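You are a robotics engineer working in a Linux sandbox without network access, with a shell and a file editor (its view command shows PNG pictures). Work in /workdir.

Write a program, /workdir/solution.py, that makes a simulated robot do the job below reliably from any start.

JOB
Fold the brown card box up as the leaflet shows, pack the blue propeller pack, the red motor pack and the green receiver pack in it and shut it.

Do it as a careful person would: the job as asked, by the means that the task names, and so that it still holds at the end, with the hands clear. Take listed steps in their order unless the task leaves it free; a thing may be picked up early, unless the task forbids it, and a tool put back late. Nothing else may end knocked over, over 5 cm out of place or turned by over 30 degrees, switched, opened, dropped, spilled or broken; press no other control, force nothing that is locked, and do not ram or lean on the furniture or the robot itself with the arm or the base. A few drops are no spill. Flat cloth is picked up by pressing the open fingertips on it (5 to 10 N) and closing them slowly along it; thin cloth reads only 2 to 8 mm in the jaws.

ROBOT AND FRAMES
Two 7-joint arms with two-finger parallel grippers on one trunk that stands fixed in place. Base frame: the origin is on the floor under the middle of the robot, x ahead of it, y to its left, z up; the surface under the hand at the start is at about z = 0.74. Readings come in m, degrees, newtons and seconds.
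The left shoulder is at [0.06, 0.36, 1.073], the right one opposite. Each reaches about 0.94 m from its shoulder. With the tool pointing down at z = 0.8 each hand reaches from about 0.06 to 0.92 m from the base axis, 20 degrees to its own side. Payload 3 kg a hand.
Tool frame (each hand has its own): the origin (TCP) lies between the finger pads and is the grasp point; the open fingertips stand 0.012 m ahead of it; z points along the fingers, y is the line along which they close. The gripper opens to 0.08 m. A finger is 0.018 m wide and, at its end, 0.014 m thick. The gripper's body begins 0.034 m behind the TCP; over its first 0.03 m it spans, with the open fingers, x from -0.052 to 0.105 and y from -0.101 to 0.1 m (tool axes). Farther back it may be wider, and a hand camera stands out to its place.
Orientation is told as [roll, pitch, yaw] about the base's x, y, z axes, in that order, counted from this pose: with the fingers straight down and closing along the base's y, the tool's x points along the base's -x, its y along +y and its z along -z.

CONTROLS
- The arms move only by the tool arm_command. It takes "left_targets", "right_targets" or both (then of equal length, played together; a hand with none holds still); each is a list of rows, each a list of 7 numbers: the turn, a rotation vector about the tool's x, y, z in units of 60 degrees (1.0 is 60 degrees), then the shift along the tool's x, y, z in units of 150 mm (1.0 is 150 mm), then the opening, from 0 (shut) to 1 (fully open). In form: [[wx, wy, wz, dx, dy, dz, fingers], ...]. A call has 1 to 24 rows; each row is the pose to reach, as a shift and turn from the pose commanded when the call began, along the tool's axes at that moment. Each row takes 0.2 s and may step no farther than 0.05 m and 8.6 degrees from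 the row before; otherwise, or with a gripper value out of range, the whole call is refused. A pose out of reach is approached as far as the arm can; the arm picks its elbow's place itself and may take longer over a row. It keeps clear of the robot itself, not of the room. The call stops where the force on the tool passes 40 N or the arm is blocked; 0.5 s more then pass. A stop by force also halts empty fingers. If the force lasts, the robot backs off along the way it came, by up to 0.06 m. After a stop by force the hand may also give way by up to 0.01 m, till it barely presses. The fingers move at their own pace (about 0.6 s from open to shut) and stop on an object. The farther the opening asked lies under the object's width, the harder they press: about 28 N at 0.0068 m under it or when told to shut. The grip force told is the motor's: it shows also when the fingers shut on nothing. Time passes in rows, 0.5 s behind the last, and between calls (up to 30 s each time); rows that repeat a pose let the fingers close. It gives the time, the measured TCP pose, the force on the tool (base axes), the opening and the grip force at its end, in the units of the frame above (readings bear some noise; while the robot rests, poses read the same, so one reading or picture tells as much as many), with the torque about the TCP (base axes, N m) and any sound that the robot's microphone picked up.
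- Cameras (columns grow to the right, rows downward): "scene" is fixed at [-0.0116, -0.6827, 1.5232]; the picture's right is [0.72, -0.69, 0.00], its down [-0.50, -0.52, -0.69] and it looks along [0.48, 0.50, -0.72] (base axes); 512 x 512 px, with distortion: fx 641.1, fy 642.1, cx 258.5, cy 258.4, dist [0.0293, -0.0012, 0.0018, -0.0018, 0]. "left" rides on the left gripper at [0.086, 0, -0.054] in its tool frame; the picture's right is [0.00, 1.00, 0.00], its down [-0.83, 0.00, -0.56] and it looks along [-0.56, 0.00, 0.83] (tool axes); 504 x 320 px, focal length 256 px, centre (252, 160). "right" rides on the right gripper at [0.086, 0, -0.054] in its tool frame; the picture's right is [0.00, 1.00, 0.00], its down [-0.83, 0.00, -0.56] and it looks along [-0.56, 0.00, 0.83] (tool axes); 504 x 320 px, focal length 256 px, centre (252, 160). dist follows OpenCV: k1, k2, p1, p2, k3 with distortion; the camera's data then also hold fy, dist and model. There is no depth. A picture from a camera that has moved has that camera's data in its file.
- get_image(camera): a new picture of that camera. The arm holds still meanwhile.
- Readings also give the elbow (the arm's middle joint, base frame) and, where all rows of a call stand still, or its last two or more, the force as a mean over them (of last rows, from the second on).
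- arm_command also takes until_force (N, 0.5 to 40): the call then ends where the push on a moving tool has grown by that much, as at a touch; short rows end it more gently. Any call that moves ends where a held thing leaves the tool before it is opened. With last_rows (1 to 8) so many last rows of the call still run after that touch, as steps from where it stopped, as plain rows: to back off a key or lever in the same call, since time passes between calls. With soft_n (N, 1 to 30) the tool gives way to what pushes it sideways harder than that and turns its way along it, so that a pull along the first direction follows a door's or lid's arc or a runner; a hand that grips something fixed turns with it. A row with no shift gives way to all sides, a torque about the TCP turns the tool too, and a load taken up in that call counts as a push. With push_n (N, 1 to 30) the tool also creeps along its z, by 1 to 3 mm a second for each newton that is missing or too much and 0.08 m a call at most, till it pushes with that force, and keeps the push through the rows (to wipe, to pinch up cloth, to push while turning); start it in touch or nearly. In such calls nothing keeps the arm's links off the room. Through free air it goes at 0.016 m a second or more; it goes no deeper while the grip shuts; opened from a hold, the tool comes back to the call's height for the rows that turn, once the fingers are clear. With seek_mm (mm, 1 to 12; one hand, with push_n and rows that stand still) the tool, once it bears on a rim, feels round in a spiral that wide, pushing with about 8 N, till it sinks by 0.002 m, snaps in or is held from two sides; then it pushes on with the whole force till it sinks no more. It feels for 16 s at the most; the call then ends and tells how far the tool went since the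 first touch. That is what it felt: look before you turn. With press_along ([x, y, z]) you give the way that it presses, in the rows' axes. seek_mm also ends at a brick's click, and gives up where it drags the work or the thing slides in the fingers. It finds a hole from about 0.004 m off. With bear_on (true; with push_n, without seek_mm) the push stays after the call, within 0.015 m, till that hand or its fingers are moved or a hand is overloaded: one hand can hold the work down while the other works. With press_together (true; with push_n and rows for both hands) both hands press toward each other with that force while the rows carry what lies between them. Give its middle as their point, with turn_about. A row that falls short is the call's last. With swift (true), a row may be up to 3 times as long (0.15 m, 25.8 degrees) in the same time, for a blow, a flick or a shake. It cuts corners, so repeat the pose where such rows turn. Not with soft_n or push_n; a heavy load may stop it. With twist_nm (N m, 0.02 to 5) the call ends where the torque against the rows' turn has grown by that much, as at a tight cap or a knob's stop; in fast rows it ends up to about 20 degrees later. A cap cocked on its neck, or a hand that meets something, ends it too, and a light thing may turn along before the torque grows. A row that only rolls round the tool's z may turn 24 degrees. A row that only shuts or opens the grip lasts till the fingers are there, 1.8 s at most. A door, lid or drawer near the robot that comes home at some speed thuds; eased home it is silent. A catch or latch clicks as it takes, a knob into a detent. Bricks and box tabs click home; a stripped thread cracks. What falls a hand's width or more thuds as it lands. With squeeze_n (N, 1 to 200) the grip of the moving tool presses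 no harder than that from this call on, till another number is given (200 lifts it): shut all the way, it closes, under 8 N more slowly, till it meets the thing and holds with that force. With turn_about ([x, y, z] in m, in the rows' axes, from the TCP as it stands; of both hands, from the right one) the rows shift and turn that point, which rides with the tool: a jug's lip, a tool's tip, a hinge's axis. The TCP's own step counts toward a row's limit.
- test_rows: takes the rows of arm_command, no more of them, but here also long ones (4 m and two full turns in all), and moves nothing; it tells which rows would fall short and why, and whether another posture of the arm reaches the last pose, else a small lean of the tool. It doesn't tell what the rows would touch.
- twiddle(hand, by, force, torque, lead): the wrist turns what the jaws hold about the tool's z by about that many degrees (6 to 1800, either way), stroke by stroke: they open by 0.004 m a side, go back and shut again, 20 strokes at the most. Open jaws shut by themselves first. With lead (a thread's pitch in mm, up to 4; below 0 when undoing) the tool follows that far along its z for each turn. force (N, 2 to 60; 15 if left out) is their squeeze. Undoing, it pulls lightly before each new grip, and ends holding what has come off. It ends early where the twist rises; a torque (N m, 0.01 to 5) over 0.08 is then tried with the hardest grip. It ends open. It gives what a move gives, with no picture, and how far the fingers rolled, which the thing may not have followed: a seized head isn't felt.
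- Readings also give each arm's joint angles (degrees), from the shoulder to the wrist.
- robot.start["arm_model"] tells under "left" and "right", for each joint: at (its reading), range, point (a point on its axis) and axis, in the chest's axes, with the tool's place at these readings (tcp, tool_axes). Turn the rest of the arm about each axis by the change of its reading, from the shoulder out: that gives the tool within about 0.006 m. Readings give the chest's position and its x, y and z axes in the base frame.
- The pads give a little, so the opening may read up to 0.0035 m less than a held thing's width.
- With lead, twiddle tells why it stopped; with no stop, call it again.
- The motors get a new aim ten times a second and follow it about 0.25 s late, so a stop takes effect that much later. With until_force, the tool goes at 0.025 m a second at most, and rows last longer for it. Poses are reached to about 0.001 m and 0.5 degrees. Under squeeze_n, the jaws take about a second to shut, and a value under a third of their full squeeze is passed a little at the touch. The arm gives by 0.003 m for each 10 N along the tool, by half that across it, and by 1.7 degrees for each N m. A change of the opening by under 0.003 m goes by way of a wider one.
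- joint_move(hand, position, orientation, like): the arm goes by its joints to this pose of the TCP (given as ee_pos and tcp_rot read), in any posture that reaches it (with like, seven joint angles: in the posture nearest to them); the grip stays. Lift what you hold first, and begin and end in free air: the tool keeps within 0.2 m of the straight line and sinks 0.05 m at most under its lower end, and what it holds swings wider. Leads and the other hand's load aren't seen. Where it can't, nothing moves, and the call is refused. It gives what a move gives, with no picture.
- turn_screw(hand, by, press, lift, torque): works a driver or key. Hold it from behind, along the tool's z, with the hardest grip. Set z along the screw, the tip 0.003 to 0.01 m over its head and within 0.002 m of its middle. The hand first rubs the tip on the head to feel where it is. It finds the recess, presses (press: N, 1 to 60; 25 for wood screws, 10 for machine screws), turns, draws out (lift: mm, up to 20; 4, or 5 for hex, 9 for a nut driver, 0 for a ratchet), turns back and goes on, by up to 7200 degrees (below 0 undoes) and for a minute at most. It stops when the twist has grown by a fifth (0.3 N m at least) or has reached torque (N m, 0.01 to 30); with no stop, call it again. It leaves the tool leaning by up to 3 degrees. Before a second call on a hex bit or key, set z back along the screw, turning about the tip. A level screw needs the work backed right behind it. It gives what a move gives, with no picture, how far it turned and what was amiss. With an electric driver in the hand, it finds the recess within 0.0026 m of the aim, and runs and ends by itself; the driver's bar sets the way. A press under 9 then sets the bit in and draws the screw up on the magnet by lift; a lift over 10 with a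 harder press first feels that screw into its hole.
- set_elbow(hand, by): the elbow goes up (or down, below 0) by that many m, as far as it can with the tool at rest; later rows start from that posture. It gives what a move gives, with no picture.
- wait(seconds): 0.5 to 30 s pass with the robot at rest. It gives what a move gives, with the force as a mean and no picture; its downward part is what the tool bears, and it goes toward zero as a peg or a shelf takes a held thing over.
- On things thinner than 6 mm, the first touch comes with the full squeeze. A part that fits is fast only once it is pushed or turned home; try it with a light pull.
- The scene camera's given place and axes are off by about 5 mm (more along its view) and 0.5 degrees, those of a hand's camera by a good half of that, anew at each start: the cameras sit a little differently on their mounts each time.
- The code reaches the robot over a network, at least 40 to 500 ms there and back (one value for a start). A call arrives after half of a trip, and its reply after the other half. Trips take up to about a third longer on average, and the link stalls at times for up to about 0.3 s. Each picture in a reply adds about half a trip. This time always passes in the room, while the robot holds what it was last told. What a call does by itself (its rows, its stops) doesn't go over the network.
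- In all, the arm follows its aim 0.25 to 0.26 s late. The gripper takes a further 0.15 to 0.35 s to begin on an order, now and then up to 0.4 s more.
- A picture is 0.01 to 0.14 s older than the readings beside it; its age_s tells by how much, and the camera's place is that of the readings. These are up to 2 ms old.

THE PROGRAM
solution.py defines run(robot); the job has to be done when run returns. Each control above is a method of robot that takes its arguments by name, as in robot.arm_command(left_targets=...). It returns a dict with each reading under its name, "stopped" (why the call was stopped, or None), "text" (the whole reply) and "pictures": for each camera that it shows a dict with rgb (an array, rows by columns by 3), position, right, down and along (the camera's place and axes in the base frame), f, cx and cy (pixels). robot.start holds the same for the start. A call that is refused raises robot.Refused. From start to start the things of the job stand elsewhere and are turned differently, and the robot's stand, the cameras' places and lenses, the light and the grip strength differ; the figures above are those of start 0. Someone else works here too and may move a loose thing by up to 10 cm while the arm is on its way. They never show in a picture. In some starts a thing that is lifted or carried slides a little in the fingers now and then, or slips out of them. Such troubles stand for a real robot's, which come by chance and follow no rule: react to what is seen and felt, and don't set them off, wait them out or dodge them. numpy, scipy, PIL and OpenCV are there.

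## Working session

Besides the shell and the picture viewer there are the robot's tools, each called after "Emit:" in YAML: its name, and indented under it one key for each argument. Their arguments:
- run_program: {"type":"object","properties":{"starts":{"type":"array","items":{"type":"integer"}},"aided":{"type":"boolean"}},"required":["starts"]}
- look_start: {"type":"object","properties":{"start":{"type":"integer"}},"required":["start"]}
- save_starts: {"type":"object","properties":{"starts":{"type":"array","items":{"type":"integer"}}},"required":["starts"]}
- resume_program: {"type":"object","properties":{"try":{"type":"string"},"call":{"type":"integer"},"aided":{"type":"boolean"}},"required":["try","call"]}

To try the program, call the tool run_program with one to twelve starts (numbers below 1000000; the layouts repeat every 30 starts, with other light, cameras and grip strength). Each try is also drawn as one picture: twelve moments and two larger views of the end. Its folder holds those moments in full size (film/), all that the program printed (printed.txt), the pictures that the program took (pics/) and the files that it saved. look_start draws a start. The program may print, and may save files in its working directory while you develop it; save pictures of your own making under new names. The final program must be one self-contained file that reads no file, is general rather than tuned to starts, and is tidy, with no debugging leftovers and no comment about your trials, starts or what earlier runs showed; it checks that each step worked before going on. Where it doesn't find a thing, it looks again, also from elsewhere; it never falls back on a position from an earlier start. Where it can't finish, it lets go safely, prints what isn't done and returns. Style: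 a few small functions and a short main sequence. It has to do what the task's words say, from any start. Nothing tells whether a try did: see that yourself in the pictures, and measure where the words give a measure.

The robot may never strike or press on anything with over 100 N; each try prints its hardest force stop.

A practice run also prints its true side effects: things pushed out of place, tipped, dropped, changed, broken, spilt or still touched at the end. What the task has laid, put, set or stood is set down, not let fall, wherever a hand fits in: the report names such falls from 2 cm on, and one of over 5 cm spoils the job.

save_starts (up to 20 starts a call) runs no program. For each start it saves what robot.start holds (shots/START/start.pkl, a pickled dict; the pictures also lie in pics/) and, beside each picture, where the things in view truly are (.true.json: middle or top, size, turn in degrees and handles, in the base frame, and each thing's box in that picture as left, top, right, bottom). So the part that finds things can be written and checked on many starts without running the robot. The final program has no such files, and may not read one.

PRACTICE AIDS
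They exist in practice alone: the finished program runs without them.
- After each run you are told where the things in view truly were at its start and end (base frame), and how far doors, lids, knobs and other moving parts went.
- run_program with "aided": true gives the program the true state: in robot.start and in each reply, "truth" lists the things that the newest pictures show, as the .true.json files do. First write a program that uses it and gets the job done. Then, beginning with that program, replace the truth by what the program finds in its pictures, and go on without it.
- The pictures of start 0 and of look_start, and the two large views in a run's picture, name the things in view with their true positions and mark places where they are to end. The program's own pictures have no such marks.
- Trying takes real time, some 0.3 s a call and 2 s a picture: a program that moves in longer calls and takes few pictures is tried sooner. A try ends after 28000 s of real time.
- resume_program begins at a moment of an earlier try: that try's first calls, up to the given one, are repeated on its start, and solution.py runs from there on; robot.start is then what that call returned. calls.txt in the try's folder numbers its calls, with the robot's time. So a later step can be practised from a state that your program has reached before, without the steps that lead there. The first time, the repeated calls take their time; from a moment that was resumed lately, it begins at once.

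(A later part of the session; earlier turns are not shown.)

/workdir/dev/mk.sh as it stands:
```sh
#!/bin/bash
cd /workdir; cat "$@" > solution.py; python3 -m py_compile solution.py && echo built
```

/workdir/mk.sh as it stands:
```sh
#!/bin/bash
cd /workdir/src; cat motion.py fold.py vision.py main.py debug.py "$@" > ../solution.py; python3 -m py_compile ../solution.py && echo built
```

```bash
cd /workdir && ./mk.sh && cat src/vision.py
```

```text
built

# ---------------------------------------------------------------- the box's shape

Panel = namedtuple("Panel", "parent pivot axis corners")


def mirrored(*half):
    return [*half, *[(-x, y) for x, y in half[::-1]]]


def cut_out():
    """The blank's panels as they lie flat, each with the crease that joins it to its parent."""
    def along(parent, y, *half):
        return Panel(parent, vec(0, y, CARD / 2), vec(np.sign(y), 0, 0), vec(*mirrored(*half)))

    lid, flap, top = -WALL_Y - WALL, -WALL_Y - WALL - LID, WALL_Y + WALL
    panels = {"base": along(None, 0, (SIDE_X, -WALL_Y), (SIDE_X, WALL_Y)),
              "front wall": along("base", WALL_Y, (72, WALL_Y), (72, top)),
              "wall top": along("front wall", top, (69, top), (69, INNER_Y)),
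              "inner wall": along("wall top", INNER_Y, (69, INNER_Y), (66, 193.6), (56, 193.6), (56, 196.6), (23, 196.6), (23, 193.6)),
              "back wall": along("base", -WALL_Y, (SIDE_X, -WALL_Y), (SIDE_X, lid)),
              "lid": along("back wall", lid, (68.4, lid), (68.4, flap)),
              "flap": along("lid", flap, (62.8, flap), (51, flap - FLAP))}
    wing = vec((WING_X, -144.5), (75, -147), (85, -153), (97, -168), (110.2, -191), (110.2, -277.8), (WING_X, -295))
    ear = vec((74.2, EAR_Y), (74.2, 142.5), (111, 142.5), (121, 122.5), (121, EAR_Y))
    wall = vec((SIDE_X, -84), (SIDE_X, 84), (SIDE_X + WALL, 84), (SIDE_X + WALL, -84))
    for side, name in SIDES:
        panels[f"{name} side"] = Panel("base", vec(side * SIDE_X, 0, CARD / 2), vec(0, -side, 0), wall * (side, 1))
        panels[f"{name} wing"] = Panel("lid", vec(side * WING_X, 0, CARD / 2), vec(0, -side, 0), wing * (side, 1))
        for end, part in ENDS:
            panels[f"{name} {part} ear"] = Panel(f"{name} side", vec(0, end * EAR_Y, CARD / 2), vec(end, 0, 0), ear * (side, end))
    return panels


PANELS = cut_out()
FOLDS = list(PANELS)[1:]


def placed(shape):
    """Each panel's axes and origin in the base frame, for a shape told as x, y, yaw and the angles of the folds."""
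    places = {"base": (turn("z", shape[2]), vec(*shape[:2], TABLE))}
    bends = Rotation.from_rotvec([np.radians(angle) * PANELS[name].axis for name, angle in zip(FOLDS, shape[3:])]).as_matrix()
    for name, bend in zip(FOLDS, bends):
        (axes, origin), pivot = places[PANELS[name].parent], PANELS[name].pivot
        places[name] = axes @ bend, origin + axes @ (pivot - bend @ pivot)
    return [np.array(part) for part in zip(*places.values())]


def rims():
    """Points along the panels' edges, each with its panel's number, its edge's way and the way out of the panel."""
    found = []
    for number, panel in enumerate(PANELS.values()):
        wound = np.sign(cv2.contourArea(np.float32(panel.corners), True))
        for start, end in zip(panel.corners, np.roll(panel.corners, -1, axis=0)):
            count, way = int(np.linalg.norm(end - start) / 5), (end - start) / np.linalg.norm(end - start)
            found += [(number, (*start + (end - start) * (k + 0.5) / count, CARD / 2), (*way, 0), (wound * way[1], -wound * way[0], 0))
                      for k in range(count if count > 1 else 0)]
    return [np.array(part) for part in zip(*found)]


def carried(places, panels, points):
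    """Where points of the flat blank are once their panels are so placed."""
    return np.einsum("nij,nj->ni", places[0][panels], points) + places[1][panels]


RIM_PANEL, RIM_POINT, RIM_WAY, RIM_OUT = rims()
FACES = [(number, np.c_[panel.corners, np.full(len(panel.corners), z)]) for number, panel in enumerate(PANELS.values()) for z in (0, CARD)]
CORNER, CORNER_PANEL = np.vstack([face for _, face in FACES]), np.concatenate([[number] * len(face) for number, face in FACES])
FACE_ENDS = np.cumsum([len(face) for _, face in FACES])[:-1]


# ---------------------------------------------------------------- seeing

Pack = namedtuple("Pack", "name size berth channel purity")
PACKS = (Pack("green receiver pack", (58, 34, 17), (-27, 28), 1, 0.2), Pack("red motor pack", (44, 40, 20), (33, 28), 0, 0.5),
         Pack("blue propeller pack", (84, 34, 18), (0, -39), 2, 0.27))
CREEPING = "far side", "near side", "back wall", "flap"
FINGER_ROWS, FLAT, MOUNT_SPREAD = 215, np.zeros(len(FOLDS)), vec(3, 3, 6, 0.3, 0.3, 0.3, 0.4)


def over_table(tan, brightness, brown):
    """How much redder each pixel is than the table at the same brightness, and how much redder card is."""
    def fit(offset, span):
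        table = np.full(120, np.percentile(smooth, 6) + offset)
        for _ in range(6):
            above = smooth - table[at]
            card = above > span / 2
            span = np.clip((above @ card + 0.06) / (card.sum() + 1) - above @ ~card / ((~card).sum() + 1), 0.035, 0.08)
            table += gaussian_filter1d(np.bincount(at, above - span * card, 120), 1.5) / counts
        return np.abs(above - span * card).mean() - offset / 200, tan - table[levels], span

    levels = np.int32(20 * brightness)
    smooth, at = cv2.blur(tan, (5, 5))[brown][::7], levels[brown][::7]
    counts = gaussian_filter1d(np.bincount(at, minlength=120) + 1.0, 1.5)
    return min(fit(0.01, 0.06), fit(-0.01, 0.045), key=lambda result: result[0])[1:]


class View:
    """A hand camera's picture.  Card is told from the table by its redder tan; `card` is 1 on it and 0 off it."""

    def __init__(self, camera, picture, error):
        self.camera, self.rgb, self.focal = camera, np.asarray(picture["rgb"]), picture["f"]
        self.centre = vec(picture["cx"], picture["cy"]) - 0.5
        self.told = 1000 * vec(*picture["position"]), vec(picture["right"], picture["down"], picture["along"]).T
        self.mount(error)
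        red, green, blue = np.log(cv2.GaussianBlur(np.float32(self.rgb) + 2, (0, 0), 0.8)).transpose(2, 0, 1)
        warmth, tan = green - blue, red - 1.3 * green + 0.3 * blue
        warmth -= np.percentile(warmth, 70)
        brown = (np.abs(warmth) < 0.1) & (np.abs(tan - np.median(tan[np.abs(warmth) < 0.1])) < 0.12) & (self.rgb[..., 0] < 250)
        tan, span = over_table(tan, green, cv2.erode(np.uint8(brown), np.ones((9, 9))) > 0)
        self.warm = np.clip(0.5 + (warmth + 0.14) / 0.12, 0, 1)
        self.card = np.clip(tan / span, 0, 1) * self.warm
        hidden = (np.abs(tan) > 0.22) | (self.warm < 0.5) & (np.arange(len(tan)) > FINGER_ROWS)[:, None]
        self.seen = 1 - cv2.dilate(cv2.medianBlur(np.float32(hidden), 3), np.ones((5, 5)))
        self.votes = ((self.card - 0.5) * self.seen)[::2, ::2].copy()

    def mount(self, error):
        """Corrects the camera's place by a shift and a turn in its own axes."""
        place, axes = self.told
        self.place, self.axes = place + axes @ error[:3], axes @ Rotation.from_rotvec(np.radians(error[3:6])).as_matrix()

    def pixels(self, points):
        local = (points - self.place) @ self.axes
        return self.centre + self.focal * local[..., :2] / np.maximum(local[..., 2:], 20)

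    def on_plane(self, pixels, height):
        rays = np.c_[(pixels - self.centre) / self.focal, np.ones(len(pixels))] @ self.axes.T
        return (self.place + rays * (TABLE + height - self.place[2]) / rays[:, 2:])[:, :2]

    def silhouette(self, places, scale=1):
        mask = np.zeros(self.card[::scale, ::scale].shape, np.uint8)
        for corners in np.split(np.int32(16 / scale * self.pixels(carried(places, CORNER_PANEL, CORNER)) + 0.5), FACE_ENDS):
            cv2.fillPoly(mask, [corners], 1, shift=4)
        return mask


def sample(picture, pixels):
    return cv2.remap(np.float32(picture), np.float32(pixels), None, cv2.INTER_LINEAR)


def agreement(views, shape):
    """How much more card than other things the shape covers in the pictures."""
    places = placed(shape)
    return sum(view.votes[view.silhouette(places, 2) > 0].sum() for view in views)


def edges(view, shape, reach):
    """Pairs the points on the shape's silhouette with the card's edge in the picture; also tells how many there were to pair."""
    places = placed(shape)
    eye = np.einsum("nji,nj->ni", places[0][RIM_PANEL], view.place - carried(places, RIM_PANEL, RIM_POINT))
    points = RIM_POINT - np.outer(np.sign((eye * RIM_OUT).sum(axis=1) * eye[:, 2]), (0, 0, CARD / 2))
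    at, ahead = (view.pixels(carried(places, RIM_PANEL, points + shift)) for shift in (0, RIM_WAY))
    way = (ahead - at) / np.maximum(np.linalg.norm(ahead - at, axis=1, keepdims=True), 1e-6)
    across, steps = way[:, ::-1] * (1, -1), np.arange(-reach - 3, reach + 3.1, 0.5)
    mask = sample(view.silhouette(places), at[:, None] + across[:, None] * vec(-5, -2.2, 2.2, 5)[:, None]) > 0.5
    flip = mask[:, :2].all(axis=1) * 1.0 * ~mask[:, 2:].any(axis=1) - mask[:, 2:].all(axis=1) * 1.0 * ~mask[:, :2].any(axis=1)
    out = across * flip[:, None]
    line = at[:, None] + out[:, None] * steps[:, None]
    profile = gaussian_filter1d(np.mean([sample(view.card, line + k * way[:, None]) for k in (-1.5, 0, 1.5)], axis=0), 1.5, axis=1)
    fall = profile[:, :-10] - profile[:, 10:]
    best, rows = fall[:, 1:-1].argmax(axis=1) + 1, np.arange(len(at))
    weights = np.maximum(fall - 0.6 * fall[rows, best, None], 0) * (np.abs(np.arange(fall.shape[1]) - best[:, None]) < 6) + 1e-9
    found = at + out * (weights @ steps[5:-5] / weights.sum(axis=1))[:, None]
    visible = (flip != 0) & (sample(view.seen, line[:, 4:-4]).min(axis=1) > 0.9)
    kept = visible & (fall[rows, best] > 0.33)
    return RIM_PANEL[kept], points[kept], found[kept], out[kept], visible.sum()


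def refine(views, shape, mounts, fold_spread, mount_spread=0 * MOUNT_SPREAD):
    """Fits the shape, and the cameras' mounts if they have any spread, to the card's edges.

    Returns both, and the part of the silhouette that lies on an edge.
    """
    scale = np.r_[20, 20, 10, fold_spread, np.tile(mount_spread, len(HANDS))]
    start, free = np.r_[shape, mounts.ravel()], np.flatnonzero(scale)

    def unpack(change):
        values = start.copy()
        values[free] += change * scale[free]
        for view in views:
            view.mount(values[len(shape):].reshape(mounts.shape)[HANDS.index(view.camera)])
        return values[:len(shape)], values[len(shape):].reshape(mounts.shape)

    def misses(change):
        shape, mounts = unpack(change)
        places = placed(shape)
        return np.concatenate([((view.pixels(carried(places, panels, points)) - found) * out).sum(axis=1) + mounts[HANDS.index(view.camera), 6]
                               for view, (panels, points, found, out, _) in zip(views, pairs)])

    change = np.zeros(len(free))
    for reach, slack in ((8, 3), (4, 1.5), (3, 0.8), (2, 0.6)):
        pairs = [edges(view, unpack(change)[0], reach) for view in views]
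        for _ in range(2):
            miss = misses(change)
            slopes = np.stack([(misses(change + 0.01 * unit) - miss) / 0.01 for unit in np.eye(len(free))], axis=1)
            weighted = slopes.T / (1 + (miss / slack) ** 2) / 2
            change -= np.linalg.solve(weighted @ slopes + np.eye(len(free)), weighted @ miss + change)
    return *unpack(change), np.sum(np.abs(misses(change)) < 1.5) / max(40, sum(pair[-1] for pair in pairs))


def climb(score, start, steps, halvings):
    """Changes one value at a time by ever smaller steps as long as the score grows."""
    best, top = start, score(start)
    for part in 0.5 ** np.arange(halvings):
        moved = True
        while moved:
            moved = False
            for index, sign in product(np.flatnonzero(steps), (1, -1)):
                trial = best + sign * part * steps * (np.arange(len(best)) == index)
                if (value := score(trial)) > top:
                    best, top, moved = trial, value, True
    return best


def find_shape(views, guesses, loose):
    """The shape near one of the guesses that covers the card best, with a liking for the first; only `loose` folds may change."""
    def score(guess, shape):
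        return agreement(views, shape) - 0.4 * np.abs(shape - guess)[3:].sum() - 1e6 * (shape[3:].min() < -6)

    found = []
    for guess in guesses:
        moved = climb(partial(score, guess), guess, np.r_[24, 24, 6, FLAT], 3)
        found.append(climb(partial(score, guess), moved, np.r_[4, 4, 1, 16 * loose], 4))
    return max(found, key=partial(score, guesses[0]))


def search(views, shape, reach):
    """The likeliest few places of the box round about the given one."""
    shifts = np.arange(-reach, reach + 1, 45)
    places = [shape + np.r_[x, y, yaw, 0 * shape[3:]] for x, y, yaw in product(shifts, shifts, (-30, -15, 0, 15, 30))]
    return sorted(places, key=partial(agreement, views))[-3:]


def find_leaflet(views):
    """The middle of the leaflet's foot, where the table meets white paper along a straight line."""
    grid = np.dstack(np.broadcast_arrays(*np.meshgrid(np.arange(440, 800, 1.5), np.arange(-600, 300, 3)), TABLE + CARD))
    edge = 0
    for view in views:
        grey = sample(1 - view.warm, view.pixels(grid))
        warm = sample(view.warm, view.pixels(grid))
        edge = np.maximum(edge, np.roll(warm, 2, axis=1) * np.roll(grey, -2, axis=1))
    length = cv2.GaussianBlur(cv2.blur(edge, (1, int(LEAFLET / 3)), borderType=cv2.BORDER_CONSTANT), (0, 0), 1.5)
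    return Frame(*grid[np.unravel_index(length.argmax(), length.shape)][:2], 0) if length.max() > 0.3 else None


def pack_spots(view, pack):
    """The places where a blob of the pack's colour stands on a footprint of its size, each with its misfit."""
    rgb = cv2.GaussianBlur(np.float32(view.rgb), (0, 0), 0.6) + 4
    own, others = rgb[..., pack.channel], np.delete(rgb, pack.channel, axis=2).max(axis=2)
    mask = cv2.morphologyEx(np.uint8(1 - others / own > pack.purity), cv2.MORPH_CLOSE, np.ones((5, 5)))
    for blob in cv2.findContours(mask, cv2.RETR_EXTERNAL, cv2.CHAIN_APPROX_SIMPLE)[0]:
        hull = cv2.convexHull(blob)[:, 0]
        if cv2.contourArea(hull) < 120 or hull.min() < 1 or (hull.max(axis=0) + 2 > mask.shape[::-1]).any():
            continue
        length, width, height = pack.size
        for size, doubt in ((pack.size, 0), ((length, height, width), 2)):
            area, foot = cv2.intersectConvexConvex(*[np.float32(view.on_plane(hull, z)) for z in (1, size[2] + 1)])
            if area > 100:
                (x, y), sides, yaw = cv2.minAreaRect(foot)
                spot = Frame(x, y, yaw + 90 * (sides[1] > sides[0]), size=size)
                yield np.abs(np.sort(sides)[::-1] + 2 - size[:2]).max() + doubt + 20 * max(0, 0.85 - area / np.prod(sides)), spot


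class Eyes:
    """Keeps track of the box, its folds, the packs and the leaflet with the two hand cameras."""

    def __init__(self, arms):
        self.arms, self.mounts = arms, np.zeros((len(HANDS), len(MOUNT_SPREAD)))
        self.packs, self.hindered, self.leaflet = {}, Counter(), None
        self.believe(np.r_[450, -120, 0, FLAT])

    def believe(self, shape):
        self.shape, self.box = shape, Frame(*shape[:3])
        self.box.fold = dict(zip(FOLDS, shape[3:]))

    def folded(self, angles):
        return np.r_[self.shape[:3], list({**self.box.fold, **angles}.values())]

    def views(self, cameras=HANDS):
        return [View(camera, self.arms.look(camera), self.mounts[HANDS.index(camera)]) for camera in cameras]

    def find_things(self, views):
        """Finds the flat blank, the leaflet and the packs, sets the cameras' mounts right, and tells whether all views agree."""
        rough = find_shape(views, search(views, self.shape, 180), FLAT)
        shape, mounts, fit = refine(views, rough, np.zeros_like(self.mounts), FLAT, MOUNT_SPREAD)
        self.leaflet = find_leaflet(views)
        if fit < 0.85 or not self.leaflet:
            return False
        self.mounts = mounts
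        self.believe(shape)
        self.see_packs(views)
        return True

    def see_box(self, expect, cameras=HANDS):
        """Looks at the box after a step that was to bring the folds in `expect` to those angles, and tells whether it was found."""
        views = self.views(cameras)
        worked = np.array([name in expect for name in FOLDS])
        spread = 3 * (worked | np.isin(FOLDS, CREEPING) & (self.shape[3:] > 25))
        guesses = [self.folded(expect), self.shape]
        shape, _, fit = refine(views, find_shape(views, guesses, worked), self.mounts, spread)
        if fit < 0.7:
            guesses = [shape, *search(views, guesses[0], 135), *search(views, guesses[1], 135)]
            anew, _, better = refine(views, find_shape(views, guesses, FLAT + 1), self.mounts, FLAT + 3)
            shape, fit = (anew, better) if better > 0.72 else (shape, fit)
        if fit > 0.6:
            self.believe(np.r_[shape[:3], np.maximum(shape[3:], 0)])
            self.see_packs(views)
        return fit > 0.6

    def see_packs(self, views):
        """Notes where the packs are that these views show whole, and returns those packs."""
        seen = {}
        for pack in PACKS:
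            misfit, spot = min((found for view in views for found in pack_spots(view, pack)), key=lambda found: found[0], default=(99, None))
            if misfit < 5.5:
                seen[pack] = spot
        self.packs.update(seen)
        return seen

    def see_pack(self, pack):
        return pack in self.see_packs(self.views(["left"]))
```

Emit:
run_program:
  starts: [60,77,80,81,82,85,88,62,68,71,75,78]
  aided: true

```text
start 60: the program ran to its end; ended at 868 s after 336 calls; force stops 1, the hardest at 40 N; side effects: none; picture: runs/112_start60/film.png
truly, at the start (base frame, m): brown card box middle [0.48, -0.162, 0.741], turned -178.0 degrees; blue propeller pack middle [0.34, 0.184, 0.749], turned -122.0 degrees; brown card box inside top [0.48, -0.164, 0.743], turned -178.0 degrees; red motor pack middle [0.422, 0.145, 0.75], turned 77.0 degrees; green receiver pack middle [0.606, 0.152, 0.748], turned 20.0 degrees; brown card box right side middle [0.382, -0.166, 0.741], turned to -0.0 degrees (shut 90.0, open 0.0); box leaflet middle [0.699, -0.17, 0.873], turned -90.0 degrees; brown card box front wall middle [0.476, -0.05, 0.741], turned to -0.0 degrees (shut 90.0, open 0.0); brown card box left side middle [0.577, -0.159, 0.741], turned to -0.0 degrees (shut 90.0, open 0.0); brown card box right front ear middle [0.379, -0.054, 0.741], turned to -0.0 degrees (shut 90.0, open 0.0); brown card box back wall middle [0.484, -0.275, 0.741], turned to -0.0 degrees (shut 90.0, open 0.0); brown card box wall top middle [0.475, -0.021, 0.741], turned to -0.0 degrees (shut 90.0, open 0.0); brown card box right back ear middle [0.387, -0.278, 0.741], turned to 0.0 degrees (shut 90.0, open 0.0); brown card box left front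 ear middle [0.572, -0.047, 0.741], turned to -0.0 degrees (shut 90.0, open 0.0); brown card box inner wall middle [0.473, 0.007, 0.741], turned to 0.0 degrees (shut 90.0, open 0.0); brown card box left back ear middle [0.581, -0.271, 0.741], turned to 0.0 degrees (shut 90.0, open 0.0)
truly, at the end (base frame, m): brown card box middle [0.429, -0.076, 0.741], turned 177.0 degrees; brown card box wall top middle [0.433, 0.008, 0.792], turned to 94.8 degrees (shut 90.0, open 0.0); brown card box lid flap middle [0.432, -0.001, 0.773], turned to 87.6 degrees (shut 90.0, open 0.0); brown card box front wall middle [0.433, 0.011, 0.767], turned to 89.5 degrees (shut 90.0, open 0.0); brown card box inner wall middle [0.433, 0.004, 0.767], turned to 84.4 degrees (shut 90.0, open 0.0); brown card box lid middle [0.429, -0.083, 0.793], turned to 92.0 degrees (shut 90.0, open 0.0); brown card box left lid wing middle [0.496, -0.083, 0.773], turned to 89.2 degrees (shut 90.0, open 0.0); brown card box back wall middle [0.425, -0.163, 0.767], turned to 87.5 degrees (shut 90.0, open 0.0); brown card box right lid wing middle [0.362, -0.076, 0.773], turned to 90.1 degrees (shut 90.0, open 0.0); brown card box left side middle [0.501, -0.079, 0.767], turned to 89.7 degrees (shut 90.0, open 0.0); brown card box right side middle [0.358, -0.073, 0.767], turned to 90.3 degrees (shut 90.0, open 0.0); box leaflet middle [0.699, -0.17, 0.873], turned -90.0 degrees; bearing carton middle [0.733, 0.038, 1.243], turned -87.0 degrees
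truly, parts that move: brown card box right side turns from 90 (shut) to 0 (open) degrees: -0 at the start, -0 to 126.4 on the way, 90.3 at the end; brown card box front wall turns from 90 (shut) to 0 (open) degrees: -0 at the start, -0.4 to 90.2 on the way, 89.5 at the end; brown card box left side turns from 90 (shut) to 0 (open) degrees: -0 at the start, -0 to 124.9 on the way, 89.7 at the end; brown card box right front ear turns from 90 (shut) to 0 (open) degrees: -0 at the start, -0 to 166.8 on the way, 89.6 at the end; brown card box back wall turns from 90 (shut) to 0 (open) degrees: -0 at the start, -0.7 to 90.5 on the way, 87.5 at the end; brown card box wall top turns from 90 (shut) to 0 (open) degrees: -0 at the start, -0.2 to 97.5 on the way, 94.8 at the end; brown card box right back ear turns from 90 (shut) to 0 (open) degrees: 0 at the start, 0 to 166.5 on the way, 89.5 at the end; brown card box left front ear turns from 90 (shut) to 0 (open) degrees: -0 at the start, -0 to 166 on the way, 89.6 at the end

start 77: the program ran to its end; ended at 773 s after 343 calls; force stops 1, the hardest at 40 N; side effects: none; picture: runs/112_start77/film.png
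truly, at the start (base frame, m): brown card box middle [0.516, -0.152, 0.741], turned -176.0 degrees; blue propeller pack middle [0.43, 0.125, 0.749], turned -120.0 degrees; brown card box inside top [0.516, -0.154, 0.743], turned -176.0 degrees; red motor pack middle [0.622, 0.129, 0.75], turned 34.0 degrees; green receiver pack middle [0.541, 0.142, 0.748], turned -22.0 degrees; brown card box right side middle [0.419, -0.159, 0.741], turned to -0.0 degrees (shut 90.0, open 0.0); brown card box front wall middle [0.508, -0.04, 0.741], turned to -0.0 degrees (shut 90.0, open 0.0); brown card box left side middle [0.613, -0.145, 0.741], turned to -0.0 degrees (shut 90.0, open 0.0); brown card box back wall middle [0.524, -0.264, 0.741], turned to -0.0 degrees (shut 90.0, open 0.0); brown card box wall top middle [0.506, -0.012, 0.741], turned to -0.0 degrees (shut 90.0, open 0.0); brown card box right front ear middle [0.411, -0.047, 0.741], turned to -0.0 degrees (shut 90.0, open 0.0); box leaflet middle [0.749, -0.17, 0.873], turned -90.0 degrees; brown card box left front ear middle [0.605, -0.033, 0.741], turned to -0.0 degrees (shut 90.0, open 0.0); brown card box right back ear middle [0.427, -0.271, 0.741], turned to 0.0 degrees (shut 90.0, open 0.0); brown card box inner wall middle [0.504, 0.017, 0.741], turned to 0.0 degrees (shut 90.0, open 0.0); brown card box left back ear middle [0.621, -0.257, 0.741], turned to 0.0 degrees (shut 90.0, open 0.0)
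truly, at the end (base frame, m): brown card box middle [0.476, -0.082, 0.741], turned 177.0 degrees; brown card box wall top middle [0.481, 0.002, 0.793], turned to 80.1 degrees (shut 90.0, open 0.0); brown card box lid flap middle [0.48, -0.007, 0.774], turned to 88.0 degrees (shut 90.0, open 0.0); brown card box inner wall middle [0.48, -0.002, 0.768], turned to 99.0 degrees (shut 90.0, open 0.0); brown card box front wall middle [0.481, 0.005, 0.767], turned to 89.5 degrees (shut 90.0, open 0.0); brown card box lid middle [0.475, -0.089, 0.794], turned to 91.7 degrees (shut 90.0, open 0.0); brown card box left lid wing middle [0.543, -0.089, 0.774], turned to 88.9 degrees (shut 90.0, open 0.0); brown card box back wall middle [0.47, -0.169, 0.767], turned to 87.5 degrees (shut 90.0, open 0.0); brown card box left side middle [0.547, -0.086, 0.767], turned to 89.2 degrees (shut 90.0, open 0.0); brown card box right lid wing middle [0.408, -0.081, 0.774], turned to 88.1 degrees (shut 90.0, open 0.0); brown card box right side middle [0.404, -0.078, 0.767], turned to 90.0 degrees (shut 90.0, open 0.0); box leaflet middle [0.749, -0.17, 0.873], turned -90.0 degrees
truly, parts that move: brown card box right side turns from 90 (shut) to 0 (open) degrees: -0 at the start, -0.1 to 122.8 on the way, 90 at the end; brown card box front wall turns from 90 (shut) to 0 (open) degrees: -0 at the start, -0.4 to 90.5 on the way, 89.5 at the end; brown card box left side turns from 90 (shut) to 0 (open) degrees: -0 at the start, -0 to 126.7 on the way, 89.2 at the end; brown card box back wall turns from 90 (shut) to 0 (open) degrees: -0 at the start, -1.2 to 90.5 on the way, 87.5 at the end; brown card box wall top turns from 90 (shut) to 0 (open) degrees: -0 at the start, -0.2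 to 93.8 on the way, 80.1 at the end; brown card box right front ear turns from 90 (shut) to 0 (open) degrees: -0 at the start, -0 to 165.9 on the way, 89.6 at the end; brown card box left front ear turns from 90 (shut) to 0 (open) degrees: -0 at the start, -0 to 168.2 on the way, 89.6 at the end; brown card box right back ear turns from 90 (shut) to 0 (open) degrees: 0 at the start, 0 to 168.5 on the way, 90.1 at the end

start 80: the program ran to its end; ended at 783 s after 328 calls; force stops 1, the hardest at 40 N; side effects: none; picture: runs/112_start80/film.png
truly, at the start (base frame, m): brown card box middle [0.521, -0.066, 0.741], turned 177.0 degrees; blue propeller pack middle [0.441, 0.222, 0.749], turned -28.0 degrees; brown card box inside top [0.521, -0.067, 0.743], turned 177.0 degrees; red motor pack middle [0.543, 0.202, 0.75], turned 21.0 degrees; green receiver pack middle [0.697, 0.177, 0.748], turned 95.0 degrees; box leaflet middle [0.749, -0.12, 0.873], turned -90.0 degrees; brown card box left side middle [0.618, -0.07, 0.741], turned to -0.0 degrees (shut 90.0, open 0.0); brown card box left back ear middle [0.613, -0.181, 0.741], turned to 0.0 degrees (shut 90.0, open 0.0); lens carton middle [0.783, -0.091, 1.247], turned -89.0 degrees; label carton middle [0.783, -0.175, 1.249], turned -94.0 degrees; brown card box left front ear middle [0.623, 0.043, 0.741], turned to -0.0 degrees (shut 90.0, open 0.0); brown card box back wall middle [0.516, -0.178, 0.741], turned to -0.0 degrees (shut 90.0, open 0.0); brown card box left lid wing middle [0.598, -0.292, 0.741], turned to 0.0 degrees (shut 90.0, open 0.0); brown card box front wall middle [0.526, 0.047, 0.741], turned to -0.0 degrees (shut 90.0, open 0.0); brown card box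 inner wall middle [0.529, 0.104, 0.741], turned to 0.0 degrees (shut 90.0, open 0.0); brown card box wall top middle [0.527, 0.075, 0.741], turned to -0.0 degrees (shut 90.0, open 0.0)
truly, at the end (base frame, m): brown card box middle [0.471, -0.057, 0.741], turned 177.0 degrees; brown card box wall top middle [0.477, 0.026, 0.793], turned to 90.2 degrees (shut 90.0, open 0.0); brown card box lid flap middle [0.476, 0.018, 0.773], turned to 87.5 degrees (shut 90.0, open 0.0); brown card box front wall middle [0.477, 0.03, 0.767], turned to 89.4 degrees (shut 90.0, open 0.0); brown card box inner wall middle [0.476, 0.022, 0.767], turned to 89.0 degrees (shut 90.0, open 0.0); brown card box lid middle [0.471, -0.064, 0.793], turned to 92.2 degrees (shut 90.0, open 0.0); brown card box left lid wing middle [0.538, -0.065, 0.773], turned to 89.2 degrees (shut 90.0, open 0.0); brown card box left side middle [0.543, -0.061, 0.767], turned to 89.2 degrees (shut 90.0, open 0.0); brown card box back wall middle [0.466, -0.145, 0.767], turned to 87.5 degrees (shut 90.0, open 0.0); brown card box right lid wing middle [0.404, -0.057, 0.773], turned to 88.3 degrees (shut 90.0, open 0.0); brown card box right side middle [0.4, -0.053, 0.767], turned to 89.5 degrees (shut 90.0, open 0.0); box leaflet middle [0.749, -0.12, 0.873], turned -90.0 degrees; label carton middle [0.783, -0.175, 1.249], turned -94.0 degrees; lens carton middle [0.783, -0.091, 1.247], turned -89.0 degrees
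truly, parts that move: brown card box left side turns from 90 (shut) to 0 (open) degrees: -0 at the start, -0 to 124.8 on the way, 89.2 at the end; brown card box left back ear turns from 90 (shut) to 0 (open) degrees: 0 at the start, 0 to 167.6 on the way, 89.5 at the end; brown card box left front ear turns from 90 (shut) to 0 (open) degrees: -0 at the start, -0 to 165.4 on the way, 89.6 at the end; brown card box back wall turns from 90 (shut) to 0 (open) degrees: -0 at the start, -0.5 to 90.5 on the way, 87.5 at the end; brown card box left lid wing turns from 90 (shut) to 0 (open) degrees: 0 at the start, 0 to 172 on the way, 89.2 at the end; brown card box front wall turns from 90 (shut) to 0 (open) degrees: -0 at the start, -0.3 to 90.5 on the way, 89.4 at the end; brown card box inner wall turns from 90 (shut) to 0 (open) degrees: 0 at the start, 0 to 102.4 on the way, 89 at the end; brown card box wall top turns from 90 (shut) to 0 (open) degrees: -0 at the start, -0.1 to 97.1 on the way, 90.2 at the end

start 81: the program ran to its end; ended at 749 s after 350 calls; force stops 0; side effects: none; picture: runs/112_start81/film.png
truly, at the start (base frame, m): brown card box middle [0.545, -0.087, 0.741], turned -173.0 degrees; blue propeller pack middle [0.489, 0.166, 0.749], turned 72.0 degrees; brown card box inside top [0.545, -0.089, 0.743], turned -173.0 degrees; red motor pack middle [0.595, 0.175, 0.75], turned -23.0 degrees; green receiver pack middle [0.718, 0.114, 0.748], turned -127.0 degrees; box leaflet middle [0.799, -0.17, 0.873], turned -90.0 degrees; lens carton middle [0.833, -0.141, 1.247], turned -89.0 degrees; label carton middle [0.833, -0.225, 1.249], turned -94.0 degrees; brown card box left back ear middle [0.654, -0.187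, 0.741], turned to 0.0 degrees (shut 90.0, open 0.0); brown card box back wall middle [0.558, -0.199, 0.741], turned to -0.0 degrees (shut 90.0, open 0.0); brown card box left side middle [0.641, -0.076, 0.741], turned to -0.0 degrees (shut 90.0, open 0.0); brown card box left lid wing middle [0.657, -0.298, 0.741], turned to 0.0 degrees (shut 90.0, open 0.0); brown card box lid middle [0.57, -0.305, 0.741], turned to 0.0 degrees (shut 90.0, open 0.0); lamp strip carton middle [0.833, -0.317, 1.262], turned -87.0 degrees; brown card box right back ear middle [0.461, -0.21, 0.741], turned to 0.0 degrees (shut 90.0, open 0.0); brown card box inner wall middle [0.525, 0.081, 0.741], turned to 0.0 degrees (shut 90.0, open 0.0)
truly, at the end (base frame, m): brown card box middle [0.522, -0.056, 0.741], turned 176.0 degrees; brown card box wall top middle [0.527, 0.028, 0.793], turned to 82.3 degrees (shut 90.0, open 0.0); brown card box lid flap middle [0.527, 0.019, 0.771], turned to 86.9 degrees (shut 90.0, open 0.0); brown card box inner wall middle [0.527, 0.024, 0.768], turned to 96.8 degrees (shut 90.0, open 0.0); brown card box front wall middle [0.527, 0.031, 0.767], turned to 89.5 degrees (shut 90.0, open 0.0); brown card box lid middle [0.521, -0.063, 0.792], turned to 92.8 degrees (shut 90.0, open 0.0); brown card box left lid wing middle [0.589, -0.064, 0.772], turned to 88.1 degrees (shut 90.0, open 0.0); brown card box left side middle [0.593, -0.061, 0.767], turned to 89.4 degrees (shut 90.0, open 0.0); brown card box back wall middle [0.516, -0.143, 0.767], turned to 87.5 degrees (shut 90.0, open 0.0); brown card box right lid wing middle [0.454, -0.055, 0.772], turned to 87.9 degrees (shut 90.0, open 0.0); brown card box right side middle [0.45, -0.051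, 0.767], turned to 89.5 degrees (shut 90.0, open 0.0); box leaflet middle [0.799, -0.17, 0.873], turned -90.0 degrees; label carton middle [0.833, -0.225, 1.249], turned -94.0 degrees; lens carton middle [0.833, -0.141, 1.247], turned -89.0 degrees; lamp strip carton middle [0.833, -0.317, 1.262], turned -87.0 degrees
truly, parts that move: brown card box left back ear turns from 90 (shut) to 0 (open) degrees: 0 at the start, 0 to 166.8 on the way, 89.4 at the end; brown card box back wall turns from 90 (shut) to 0 (open) degrees: -0 at the start, -0.6 to 90.5 on the way, 87.5 at the end; brown card box left side turns from 90 (shut) to 0 (open) degrees: -0 at the start, -0 to 126.1 on the way, 89.4 at the end; brown card box left lid wing turns from 90 (shut) to 0 (open) degrees: 0 at the start, 0 to 172 on the way, 88.1 at the end; brown card box lid turns from 90 (shut) to 0 (open) degrees: 0 at the start, -1.6 to 92.8 on the way, 92.8 at the end; brown card box right back ear turns from 90 (shut) to 0 (open) degrees: 0 at the start, 0 to 167.1 on the way, 89.4 at the end; brown card box inner wall turns from 90 (shut) to 0 (open) degrees: 0 at the start, 0 to 113.9 on the way, 96.8 at the end; brown card box right front ear turns from 90 (shut) to 0 (open) degrees: -0 at the start, -0 to 166.5 on the way, 89.6 at the end

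start 82: the program ran to its end; ended at 786 s after 326 calls; force stops 0; side effects: none; picture: runs/112_start82/film.png
truly, at the start (base frame, m): brown card box middle [0.466, -0.149, 0.741], turned -166.0 degrees; blue propeller pack middle [0.423, 0.122, 0.749], turned 79.0 degrees; brown card box inside top [0.466, -0.151, 0.743], turned -166.0 degrees; red motor pack middle [0.538, 0.129, 0.75], turned 14.0 degrees; green receiver pack middle [0.645, 0.027, 0.748], turned 81.0 degrees; brown card box back wall middle [0.494, -0.258, 0.741], turned to -0.0 degrees (shut 90.0, open 0.0); brown card box lid middle [0.52, -0.361, 0.741], turned to 0.0 degrees (shut 90.0, open 0.0); brown card box left back ear middle [0.587, -0.233, 0.741], turned to 0.0 degrees (shut 90.0, open 0.0); brown card box left lid wing middle [0.605, -0.343, 0.741], turned to 0.0 degrees (shut 90.0, open 0.0); box leaflet middle [0.75, -0.248, 0.873], turned -90.0 degrees; brown card box right back ear middle [0.4, -0.281, 0.741], turned to 0.0 degrees (shut 90.0, open 0.0); brown card box right lid wing middle [0.437, -0.386, 0.741], turned to 0.0 degrees (shut 90.0, open 0.0); brown card box left side middle [0.56, -0.125, 0.741], turned to -0.0 degrees (shut 90.0, open 0.0); brown card box lid flap middle [0.546, -0.46, 0.741], turned to 0.0 degrees (shut 90.0, open 0.0); brown card box right side middle [0.372, -0.173, 0.741], turned to -0.0 degrees (shut 90.0, open 0.0); brown card box inner wall middle [0.423, 0.015, 0.741], turned to 0.0 degrees (shut 90.0, open 0.0)
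truly, at the end (base frame, m): brown card box wall top middle [0.474, 0.002, 0.793], turned to 80.5 degrees (shut 90.0, open 0.0); brown card box lid flap middle [0.474, -0.005, 0.774], turned to 90.7 degrees (shut 90.0, open 0.0); brown card box inner wall middle [0.474, -0.001, 0.768], turned to 98.6 degrees (shut 90.0, open 0.0); brown card box front wall middle [0.474, 0.006, 0.767], turned to 89.5 degrees (shut 90.0, open 0.0); brown card box lid middle [0.471, -0.086, 0.794], turned to 89.3 degrees (shut 90.0, open 0.0); brown card box left lid wing middle [0.538, -0.085, 0.774], turned to 88.9 degrees (shut 90.0, open 0.0); brown card box back wall middle [0.467, -0.168, 0.767], turned to 89.9 degrees (shut 90.0, open 0.0); brown card box left side middle [0.543, -0.084, 0.767], turned to 89.1 degrees (shut 90.0, open 0.0); brown card box right lid wing middle [0.403, -0.08, 0.774], turned to 88.3 degrees (shut 90.0, open 0.0); brown card box right side middle [0.399, -0.078, 0.767], turned to 90.4 degrees (shut 90.0, open 0.0); box leaflet middle [0.75, -0.248, 0.873], turned -90.0 degrees
truly, parts that move: brown card box back wall turns from 90 (shut) to 0 (open) degrees: -0 at the start, -0.9 to 90.5 on the way, 89.9 at the end; brown card box lid turns from 90 (shut) to 0 (open) degrees: 0 at the start, -1.3 to 89.3 on the way, 89.3 at the end; brown card box left back ear turns from 90 (shut) to 0 (open) degrees: 0 at the start, 0 to 167.6 on the way, 89.6 at the end; brown card box left lid wing turns from 90 (shut) to 0 (open) degrees: 0 at the start, 0 to 170.5 on the way, 88.9 at the end; brown card box right back ear turns from 90 (shut) to 0 (open) degrees: 0 at the start, 0 to 172 on the way, 90 at the end; brown card box right lid wing turns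 from 90 (shut) to 0 (open) degrees: 0 at the start, 0 to 169.1 on the way, 88.3 at the end; brown card box left side turns from 90 (shut) to 0 (open) degrees: -0 at the start, -0 to 124.6 on the way, 89.1 at the end; brown card box lid flap turns from 90 (shut) to 0 (open) degrees: 0 at the start, -2.6 to 109.8 on the way, 90.7 at the end

start 85: the program ran to its end; ended at 768 s after 343 calls; force stops 1, the hardest at 40 N; side effects: none; picture: runs/112_start85/film.png
truly, at the start (base frame, m): brown card box middle [0.498, -0.179, 0.741], turned 167.0 degrees; blue propeller pack middle [0.423, 0.072, 0.749], turned -144.0 degrees; brown card box inside top [0.498, -0.181, 0.743], turned 167.0 degrees; red motor pack middle [0.651, 0.061, 0.75], turned -60.0 degrees; green receiver pack middle [0.533, 0.141, 0.748], turned -84.0 degrees; brown card box back wall middle [0.473, -0.288, 0.741], turned to -0.0 degrees (shut 90.0, open 0.0); brown card box left back ear middle [0.568, -0.309, 0.741], turned to 0.0 degrees (shut 90.0, open 0.0); brown card box left side middle [0.593, -0.2, 0.741], turned to -0.0 degrees (shut 90.0, open 0.0); box leaflet middle [0.749, -0.22, 0.873], turned -90.0 degrees; brown card box right back ear middle [0.379, -0.266, 0.741], turned to 0.0 degrees (shut 90.0, open 0.0); brown card box inner wall middle [0.536, -0.013, 0.741], turned to 0.0 degrees (shut 90.0, open 0.0); brown card box right side middle [0.403, -0.157, 0.741], turned to -0.0 degrees (shut 90.0, open 0.0); brown card box lid middle [0.449, -0.393, 0.741], turned to 0.0 degrees (shut 90.0, open 0.0); brown card box left lid wing middle [0.533, -0.415, 0.741], turned to 0.0 degrees (shut 90.0, open 0.0); brown card box wall top middle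 [0.529, -0.041, 0.741], turned to -0.0 degrees (shut 90.0, open 0.0); brown card box front wall middle [0.523, -0.069, 0.741], turned to -0.0 degrees (shut 90.0, open 0.0)
truly, at the end (base frame, m): brown card box middle [0.472, -0.078, 0.741], turned 179.0 degrees; brown card box wall top middle [0.474, 0.005, 0.792], turned to 93.6 degrees (shut 90.0, open 0.0); brown card box lid flap middle [0.474, -0.003, 0.772], turned to 87.2 degrees (shut 90.0, open 0.0); brown card box front wall middle [0.474, 0.009, 0.767], turned to 89.5 degrees (shut 90.0, open 0.0); brown card box inner wall middle [0.474, 0.001, 0.767], turned to 85.6 degrees (shut 90.0, open 0.0); brown card box lid middle [0.472, -0.085, 0.793], turned to 92.4 degrees (shut 90.0, open 0.0); brown card box left lid wing middle [0.539, -0.084, 0.773], turned to 88.9 degrees (shut 90.0, open 0.0); brown card box back wall middle [0.47, -0.166, 0.767], turned to 87.5 degrees (shut 90.0, open 0.0); brown card box left side middle [0.544, -0.08, 0.767], turned to 89.6 degrees (shut 90.0, open 0.0); brown card box right lid wing middle [0.405, -0.08, 0.773], turned to 88.6 degrees (shut 90.0, open 0.0); brown card box right side middle [0.4, -0.076, 0.767], turned to 89.6 degrees (shut 90.0, open 0.0); box leaflet middle [0.749, -0.22, 0.873], turned -90.0 degrees
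truly, parts that move: brown card box back wall turns from 90 (shut) to 0 (open) degrees: -0 at the start, -1.5 to 90.5 on the way, 87.5 at the end; brown card box left back ear turns from 90 (shut) to 0 (open) degrees: 0 at the start, 0 to 172 on the way, 89.4 at the end; brown card box left side turns from 90 (shut) to 0 (open) degrees: -0 at the start, -0 to 123.5 on the way, 89.6 at the end; brown card box right back ear turns from 90 (shut) to 0 (open) degrees: 0 at the start, 0 to 168.7 on the way, 89.4 at the end; brown card box inner wall turns from 90 (shut) to 0 (open) degrees: 0 at the start, 0 to 105.6 on the way, 85.6 at the end; brown card box right side turns from 90 (shut) to 0 (open) degrees: -0 at the start, -0.1 to 126.5 on the way, 89.6 at the end; brown card box lid turns from 90 (shut) to 0 (open) degrees: 0 at the start, -1.7 to 92.4 on the way, 92.4 at the end; brown card box left lid wing turns from 90 (shut) to 0 (open) degrees: 0 at the start, 0 to 172 on the way, 88.9 at the end

start 88: the program ran to its end; ended at 768 s after 333 calls; force stops 1, the hardest at 40 N; side effects: none; picture: runs/112_start88/film.png
truly, at the start (base frame, m): brown card box middle [0.46, -0.112, 0.741], turned 174.0 degrees; blue propeller pack middle [0.463, 0.225, 0.749], turned 30.0 degrees; brown card box inside top [0.46, -0.114, 0.743], turned 174.0 degrees; red motor pack middle [0.473, 0.139, 0.75], turned 149.0 degrees; green receiver pack middle [0.575, 0.101, 0.748], turned 113.0 degrees; box leaflet middle [0.751, -0.156, 0.873], turned -90.0 degrees; brown card box left side middle [0.556, -0.123, 0.741], turned to -0.0 degrees (shut 90.0, open 0.0); brown card box left back ear middle [0.545, -0.234, 0.741], turned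 to 0.0 degrees (shut 90.0, open 0.0); brown card box left front ear middle [0.568, -0.011, 0.741], turned to -0.0 degrees (shut 90.0, open 0.0); brown card box back wall middle [0.448, -0.224, 0.741], turned to -0.0 degrees (shut 90.0, open 0.0); brown card box front wall middle [0.471, -0.001, 0.741], turned to -0.0 degrees (shut 90.0, open 0.0); brown card box wall top middle [0.474, 0.028, 0.741], turned to -0.0 degrees (shut 90.0, open 0.0); brown card box left lid wing middle [0.523, -0.343, 0.741], turned to 0.0 degrees (shut 90.0, open 0.0); brown card box right side middle [0.363, -0.102, 0.741], turned to -0.0 degrees (shut 90.0, open 0.0); brown card box inner wall middle [0.477, 0.056, 0.741], turned to 0.0 degrees (shut 90.0, open 0.0); brown card box right back ear middle [0.352, -0.214, 0.741], turned to 0.0 degrees (shut 90.0, open 0.0)
truly, at the end (base frame, m): brown card box middle [0.472, -0.081, 0.741], turned 179.0 degrees; brown card box wall top middle [0.474, 0.003, 0.792], turned to 92.4 degrees (shut 90.0, open 0.0); brown card box lid flap middle [0.474, -0.006, 0.773], turned to 87.5 degrees (shut 90.0, open 0.0); brown card box front wall middle [0.474, 0.006, 0.767], turned to 89.4 degrees (shut 90.0, open 0.0); brown card box inner wall middle [0.474, -0.001, 0.767], turned to 86.8 degrees (shut 90.0, open 0.0); brown card box lid middle [0.472, -0.088, 0.793], turned to 92.2 degrees (shut 90.0, open 0.0); brown card box left lid wing middle [0.539, -0.086, 0.773], turned to 89.3 degrees (shut 90.0, open 0.0); brown card box left side middle [0.544, -0.083, 0.767], turned to 89.4 degrees (shut 90.0, open 0.0); brown card box back wall middle [0.47, -0.168, 0.767], turned to 87.5 degrees (shut 90.0, open 0.0); brown card box right lid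 wing middle [0.404, -0.083, 0.773], turned to 88.0 degrees (shut 90.0, open 0.0); brown card box right back ear middle [0.427, -0.163, 0.767], turned to 89.5 degrees (shut 90.0, open 0.0); brown card box right side middle [0.401, -0.079, 0.767], turned to 90.2 degrees (shut 90.0, open 0.0); box leaflet middle [0.751, -0.156, 0.873], turned -90.0 degrees
truly, parts that move: brown card box left side turns from 90 (shut) to 0 (open) degrees: -0 at the start, -0 to 126.4 on the way, 89.4 at the end; brown card box left back ear turns from 90 (shut) to 0 (open) degrees: 0 at the start, 0 to 165.3 on the way, 89.4 at the end; brown card box left front ear turns from 90 (shut) to 0 (open) degrees: -0 at the start, -0 to 165.4 on the way, 89.6 at the end; brown card box back wall turns from 90 (shut) to 0 (open) degrees: -0 at the start, -0.6 to 90.5 on the way, 87.5 at the end; brown card box front wall turns from 90 (shut) to 0 (open) degrees: -0 at the start, -0.5 to 90.5 on the way, 89.4 at the end; brown card box wall top turns from 90 (shut) to 0 (open) degrees: -0 at the start, -0.1 to 92.5 on the way, 92.4 at the end; brown card box left lid wing turns from 90 (shut) to 0 (open) degrees: 0 at the start, 0 to 172 on the way, 89.3 at the end; brown card box right side turns from 90 (shut) to 0 (open) degrees: -0 at the start, -0 to 125.8 on the way, 90.2 at the end

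start 62: the program ran to its end; ended at 736 s after 336 calls; force stops 1, the hardest at 40 N; side effects: none; picture: runs/112_start62/film.png
truly, at the start (base frame, m): brown card box middle [0.43, 0.003, 0.741], turned 156.0 degrees; blue propeller pack middle [0.381, 0.242, 0.749], turned 68.0 degrees; brown card box inside top [0.429, 0.001, 0.743], turned 156.0 degrees; red motor pack middle [0.475, 0.25, 0.75], turned -87.0 degrees; green receiver pack middle [0.629, 0.213, 0.748], turned -129.0 degrees; brown card box left side middle [0.519, -0.036, 0.741], turned to -0.0 degrees (shut 90.0, open 0.0); box leaflet middle [0.699, -0.07, 0.873], turned -90.0 degrees; brown card box left back ear middle [0.474, -0.138, 0.741], turned to 0.0 degrees (shut 90.0, open 0.0); brown card box back wall middle [0.385, -0.1, 0.741], turned to -0.0 degrees (shut 90.0, open 0.0); brown card box left front ear middle [0.564, 0.067, 0.741], turned to -0.0 degrees (shut 90.0, open 0.0); brown card box front wall middle [0.475, 0.106, 0.741], turned to -0.0 degrees (shut 90.0, open 0.0); brown card box right side middle [0.341, 0.042, 0.741], turned to -0.0 degrees (shut 90.0, open 0.0); brown card box wall top middle [0.486, 0.132, 0.741], turned to -0.0 degrees (shut 90.0, open 0.0); brown card box right back ear middle [0.296, -0.061, 0.741], turned to 0.0 degrees (shut 90.0, open 0.0); brown card box inner wall middle [0.498, 0.158, 0.741], turned to -0.0 degrees (shut 90.0, open 0.0); brown card box left lid wing middle [0.42, -0.236, 0.741], turned to 0.0 degrees (shut 90.0, open 0.0)
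truly, at the end (base frame, m): brown card box middle [0.422, -0.018, 0.741], turned 176.0 degrees; brown card box wall top middle [0.428, 0.065, 0.792], turned to 92.6 degrees (shut 90.0, open 0.0); brown card box lid flap middle [0.427, 0.057, 0.773], turned to 87.5 degrees (shut 90.0, open 0.0); brown card box front wall middle [0.428, 0.069, 0.767], turned to 89.4 degrees (shut 90.0, open 0.0); brown card box inner wall middle [0.427, 0.062, 0.767], turned to 86.6 degrees (shut 90.0, open 0.0); brown card box lid middle [0.422, -0.025, 0.793], turned to 92.1 degrees (shut 90.0, open 0.0); brown card box left lid wing middle [0.49, -0.026, 0.773], turned to 88.3 degrees (shut 90.0, open 0.0); brown card box back wall middle [0.417, -0.105, 0.767], turned to 87.5 degrees (shut 90.0, open 0.0); brown card box left side middle [0.494, -0.022, 0.767], turned to 89.5 degrees (shut 90.0, open 0.0); brown card box right lid wing middle [0.355, -0.017, 0.773], turned to 88.1 degrees (shut 90.0, open 0.0); brown card box right side middle [0.351, -0.013, 0.767], turned to 90.1 degrees (shut 90.0, open 0.0); box leaflet middle [0.699, -0.07, 0.873], turned -90.0 degrees
truly, parts that move: brown card box left side turns from 90 (shut) to 0 (open) degrees: -0 at the start, -0 to 126.4 on the way, 89.5 at the end; brown card box left back ear turns from 90 (shut) to 0 (open) degrees: 0 at the start, 0 to 166 on the way, 89.4 at the end; brown card box back wall turns from 90 (shut) to 0 (open) degrees: -0 at the start, -0.7 to 90.5 on the way, 87.5 at the end; brown card box left front ear turns from 90 (shut) to 0 (open) degrees: -0 at the start, -0 to 164.8 on the way, 89.6 at the end; brown card box front wall turns from 90 (shut) to 0 (open) degrees: -0 at the start, -0.4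 to 90.5 on the way, 89.4 at the end; brown card box right side turns from 90 (shut) to 0 (open) degrees: -0 at the start, -0.3 to 125.6 on the way, 90.1 at the end; brown card box wall top turns from 90 (shut) to 0 (open) degrees: -0 at the start, -0.2 to 97.4 on the way, 92.6 at the end; brown card box right back ear turns from 90 (shut) to 0 (open) degrees: 0 at the start, 0 to 168.7 on the way, 89.5 at the end

start 68: the program ran to its end; ended at 748 s after 348 calls; force stops 0; side effects: none; picture: runs/112_start68/film.png
truly, at the start (base frame, m): brown card box middle [0.467, -0.104, 0.741], turned -175.0 degrees; blue propeller pack middle [0.387, 0.23, 0.749], turned 150.0 degrees; brown card box inside top [0.467, -0.106, 0.743], turned -175.0 degrees; red motor pack middle [0.594, 0.15, 0.75], turned -180.0 degrees; green receiver pack middle [0.479, 0.168, 0.748], turned 114.0 degrees; box leaflet middle [0.699, -0.12, 0.873], turned -90.0 degrees; brown card box left back ear middle [0.573, -0.207, 0.741], turned to 0.0 degrees (shut 90.0, open 0.0); brown card box left side middle [0.564, -0.096, 0.741], turned to -0.0 degrees (shut 90.0, open 0.0); brown card box back wall middle [0.477, -0.216, 0.741], turned to -0.0 degrees (shut 90.0, open 0.0); brown card box left lid wing middle [0.572, -0.319, 0.741], turned to 0.0 degrees (shut 90.0, open 0.0); brown card box lid middle [0.486, -0.323, 0.741], turned to 0.0 degrees (shut 90.0, open 0.0); label carton middle [0.733, -0.175, 1.249], turned -94.0 degrees; light switch middle [0.786, 0.26, 1.15], turned to 9.0 degrees (shut -9.0, open 9.0); lens carton middle [0.733, -0.091, 1.247], turned -89.0 degrees; brown card box right back ear middle [0.38, -0.224, 0.741], turned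 to 0.0 degrees (shut 90.0, open 0.0); brown card box left front ear middle [0.555, 0.016, 0.741], turned to -0.0 degrees (shut 90.0, open 0.0)
truly, at the end (base frame, m): brown card box middle [0.419, -0.071, 0.741], turned 178.0 degrees; brown card box wall top middle [0.423, 0.013, 0.793], turned to 81.7 degrees (shut 90.0, open 0.0); brown card box lid flap middle [0.422, 0.005, 0.775], turned to 88.0 degrees (shut 90.0, open 0.0); brown card box inner wall middle [0.422, 0.009, 0.768], turned to 97.5 degrees (shut 90.0, open 0.0); brown card box front wall middle [0.423, 0.016, 0.767], turned to 89.5 degrees (shut 90.0, open 0.0); brown card box lid middle [0.419, -0.078, 0.794], turned to 91.5 degrees (shut 90.0, open 0.0); brown card box left lid wing middle [0.486, -0.077, 0.774], turned to 89.1 degrees (shut 90.0, open 0.0); brown card box back wall middle [0.415, -0.158, 0.767], turned to 87.4 degrees (shut 90.0, open 0.0); brown card box left side middle [0.491, -0.073, 0.767], turned to 89.1 degrees (shut 90.0, open 0.0); brown card box right lid wing middle [0.351, -0.071, 0.774], turned to 87.9 degrees (shut 90.0, open 0.0); brown card box right side middle [0.347, -0.068, 0.767], turned to 89.7 degrees (shut 90.0, open 0.0); box leaflet middle [0.699, -0.12, 0.873], turned -90.0 degrees; skid carton middle [0.733, -0.003, 1.255], turned -92.0 degrees; label carton middle [0.733, -0.175, 1.249], turned -94.0 degrees; lens carton middle [0.733, -0.091, 1.247], turned -89.0 degrees
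truly, parts that move: brown card box left back ear turns from 90 (shut) to 0 (open) degrees: 0 at the start, 0 to 169.2 on the way, 89.6 at the end; brown card box left side turns from 90 (shut) to 0 (open) degrees: -0 at the start, -0 to 123.8 on the way, 89.1 at the end; brown card box back wall turns from 90 (shut) to 0 (open) degrees: -0 at the start, -0.5 to 90.5 on the way, 87.4 at the end; brown card box left lid wing turns from 90 (shut) to 0 (open) degrees: 0 at the start, 0 to 172 on the way, 89.1 at the end; brown card box lid turns from 90 (shut) to 0 (open) degrees: 0 at the start, -0.4 to 91.5 on the way, 91.5 at the end; light switch turns from -9 (shut) to 9 (open) degrees: 9 at the start, 9 to 9 on the way, 9 at the end; brown card box right back ear turns from 90 (shut) to 0 (open) degrees: 0 at the start, 0 to 168.6 on the way, 89.4 at the end; brown card box left front ear turns from 90 (shut) to 0 (open) degrees: -0 at the start, -0 to 166.1 on the way, 89.6 at the end

start 71: the program ran to its end; ended at 711 s after 325 calls; force stops 1, the hardest at 40 N; side effects: none; picture: runs/112_start71/film.png
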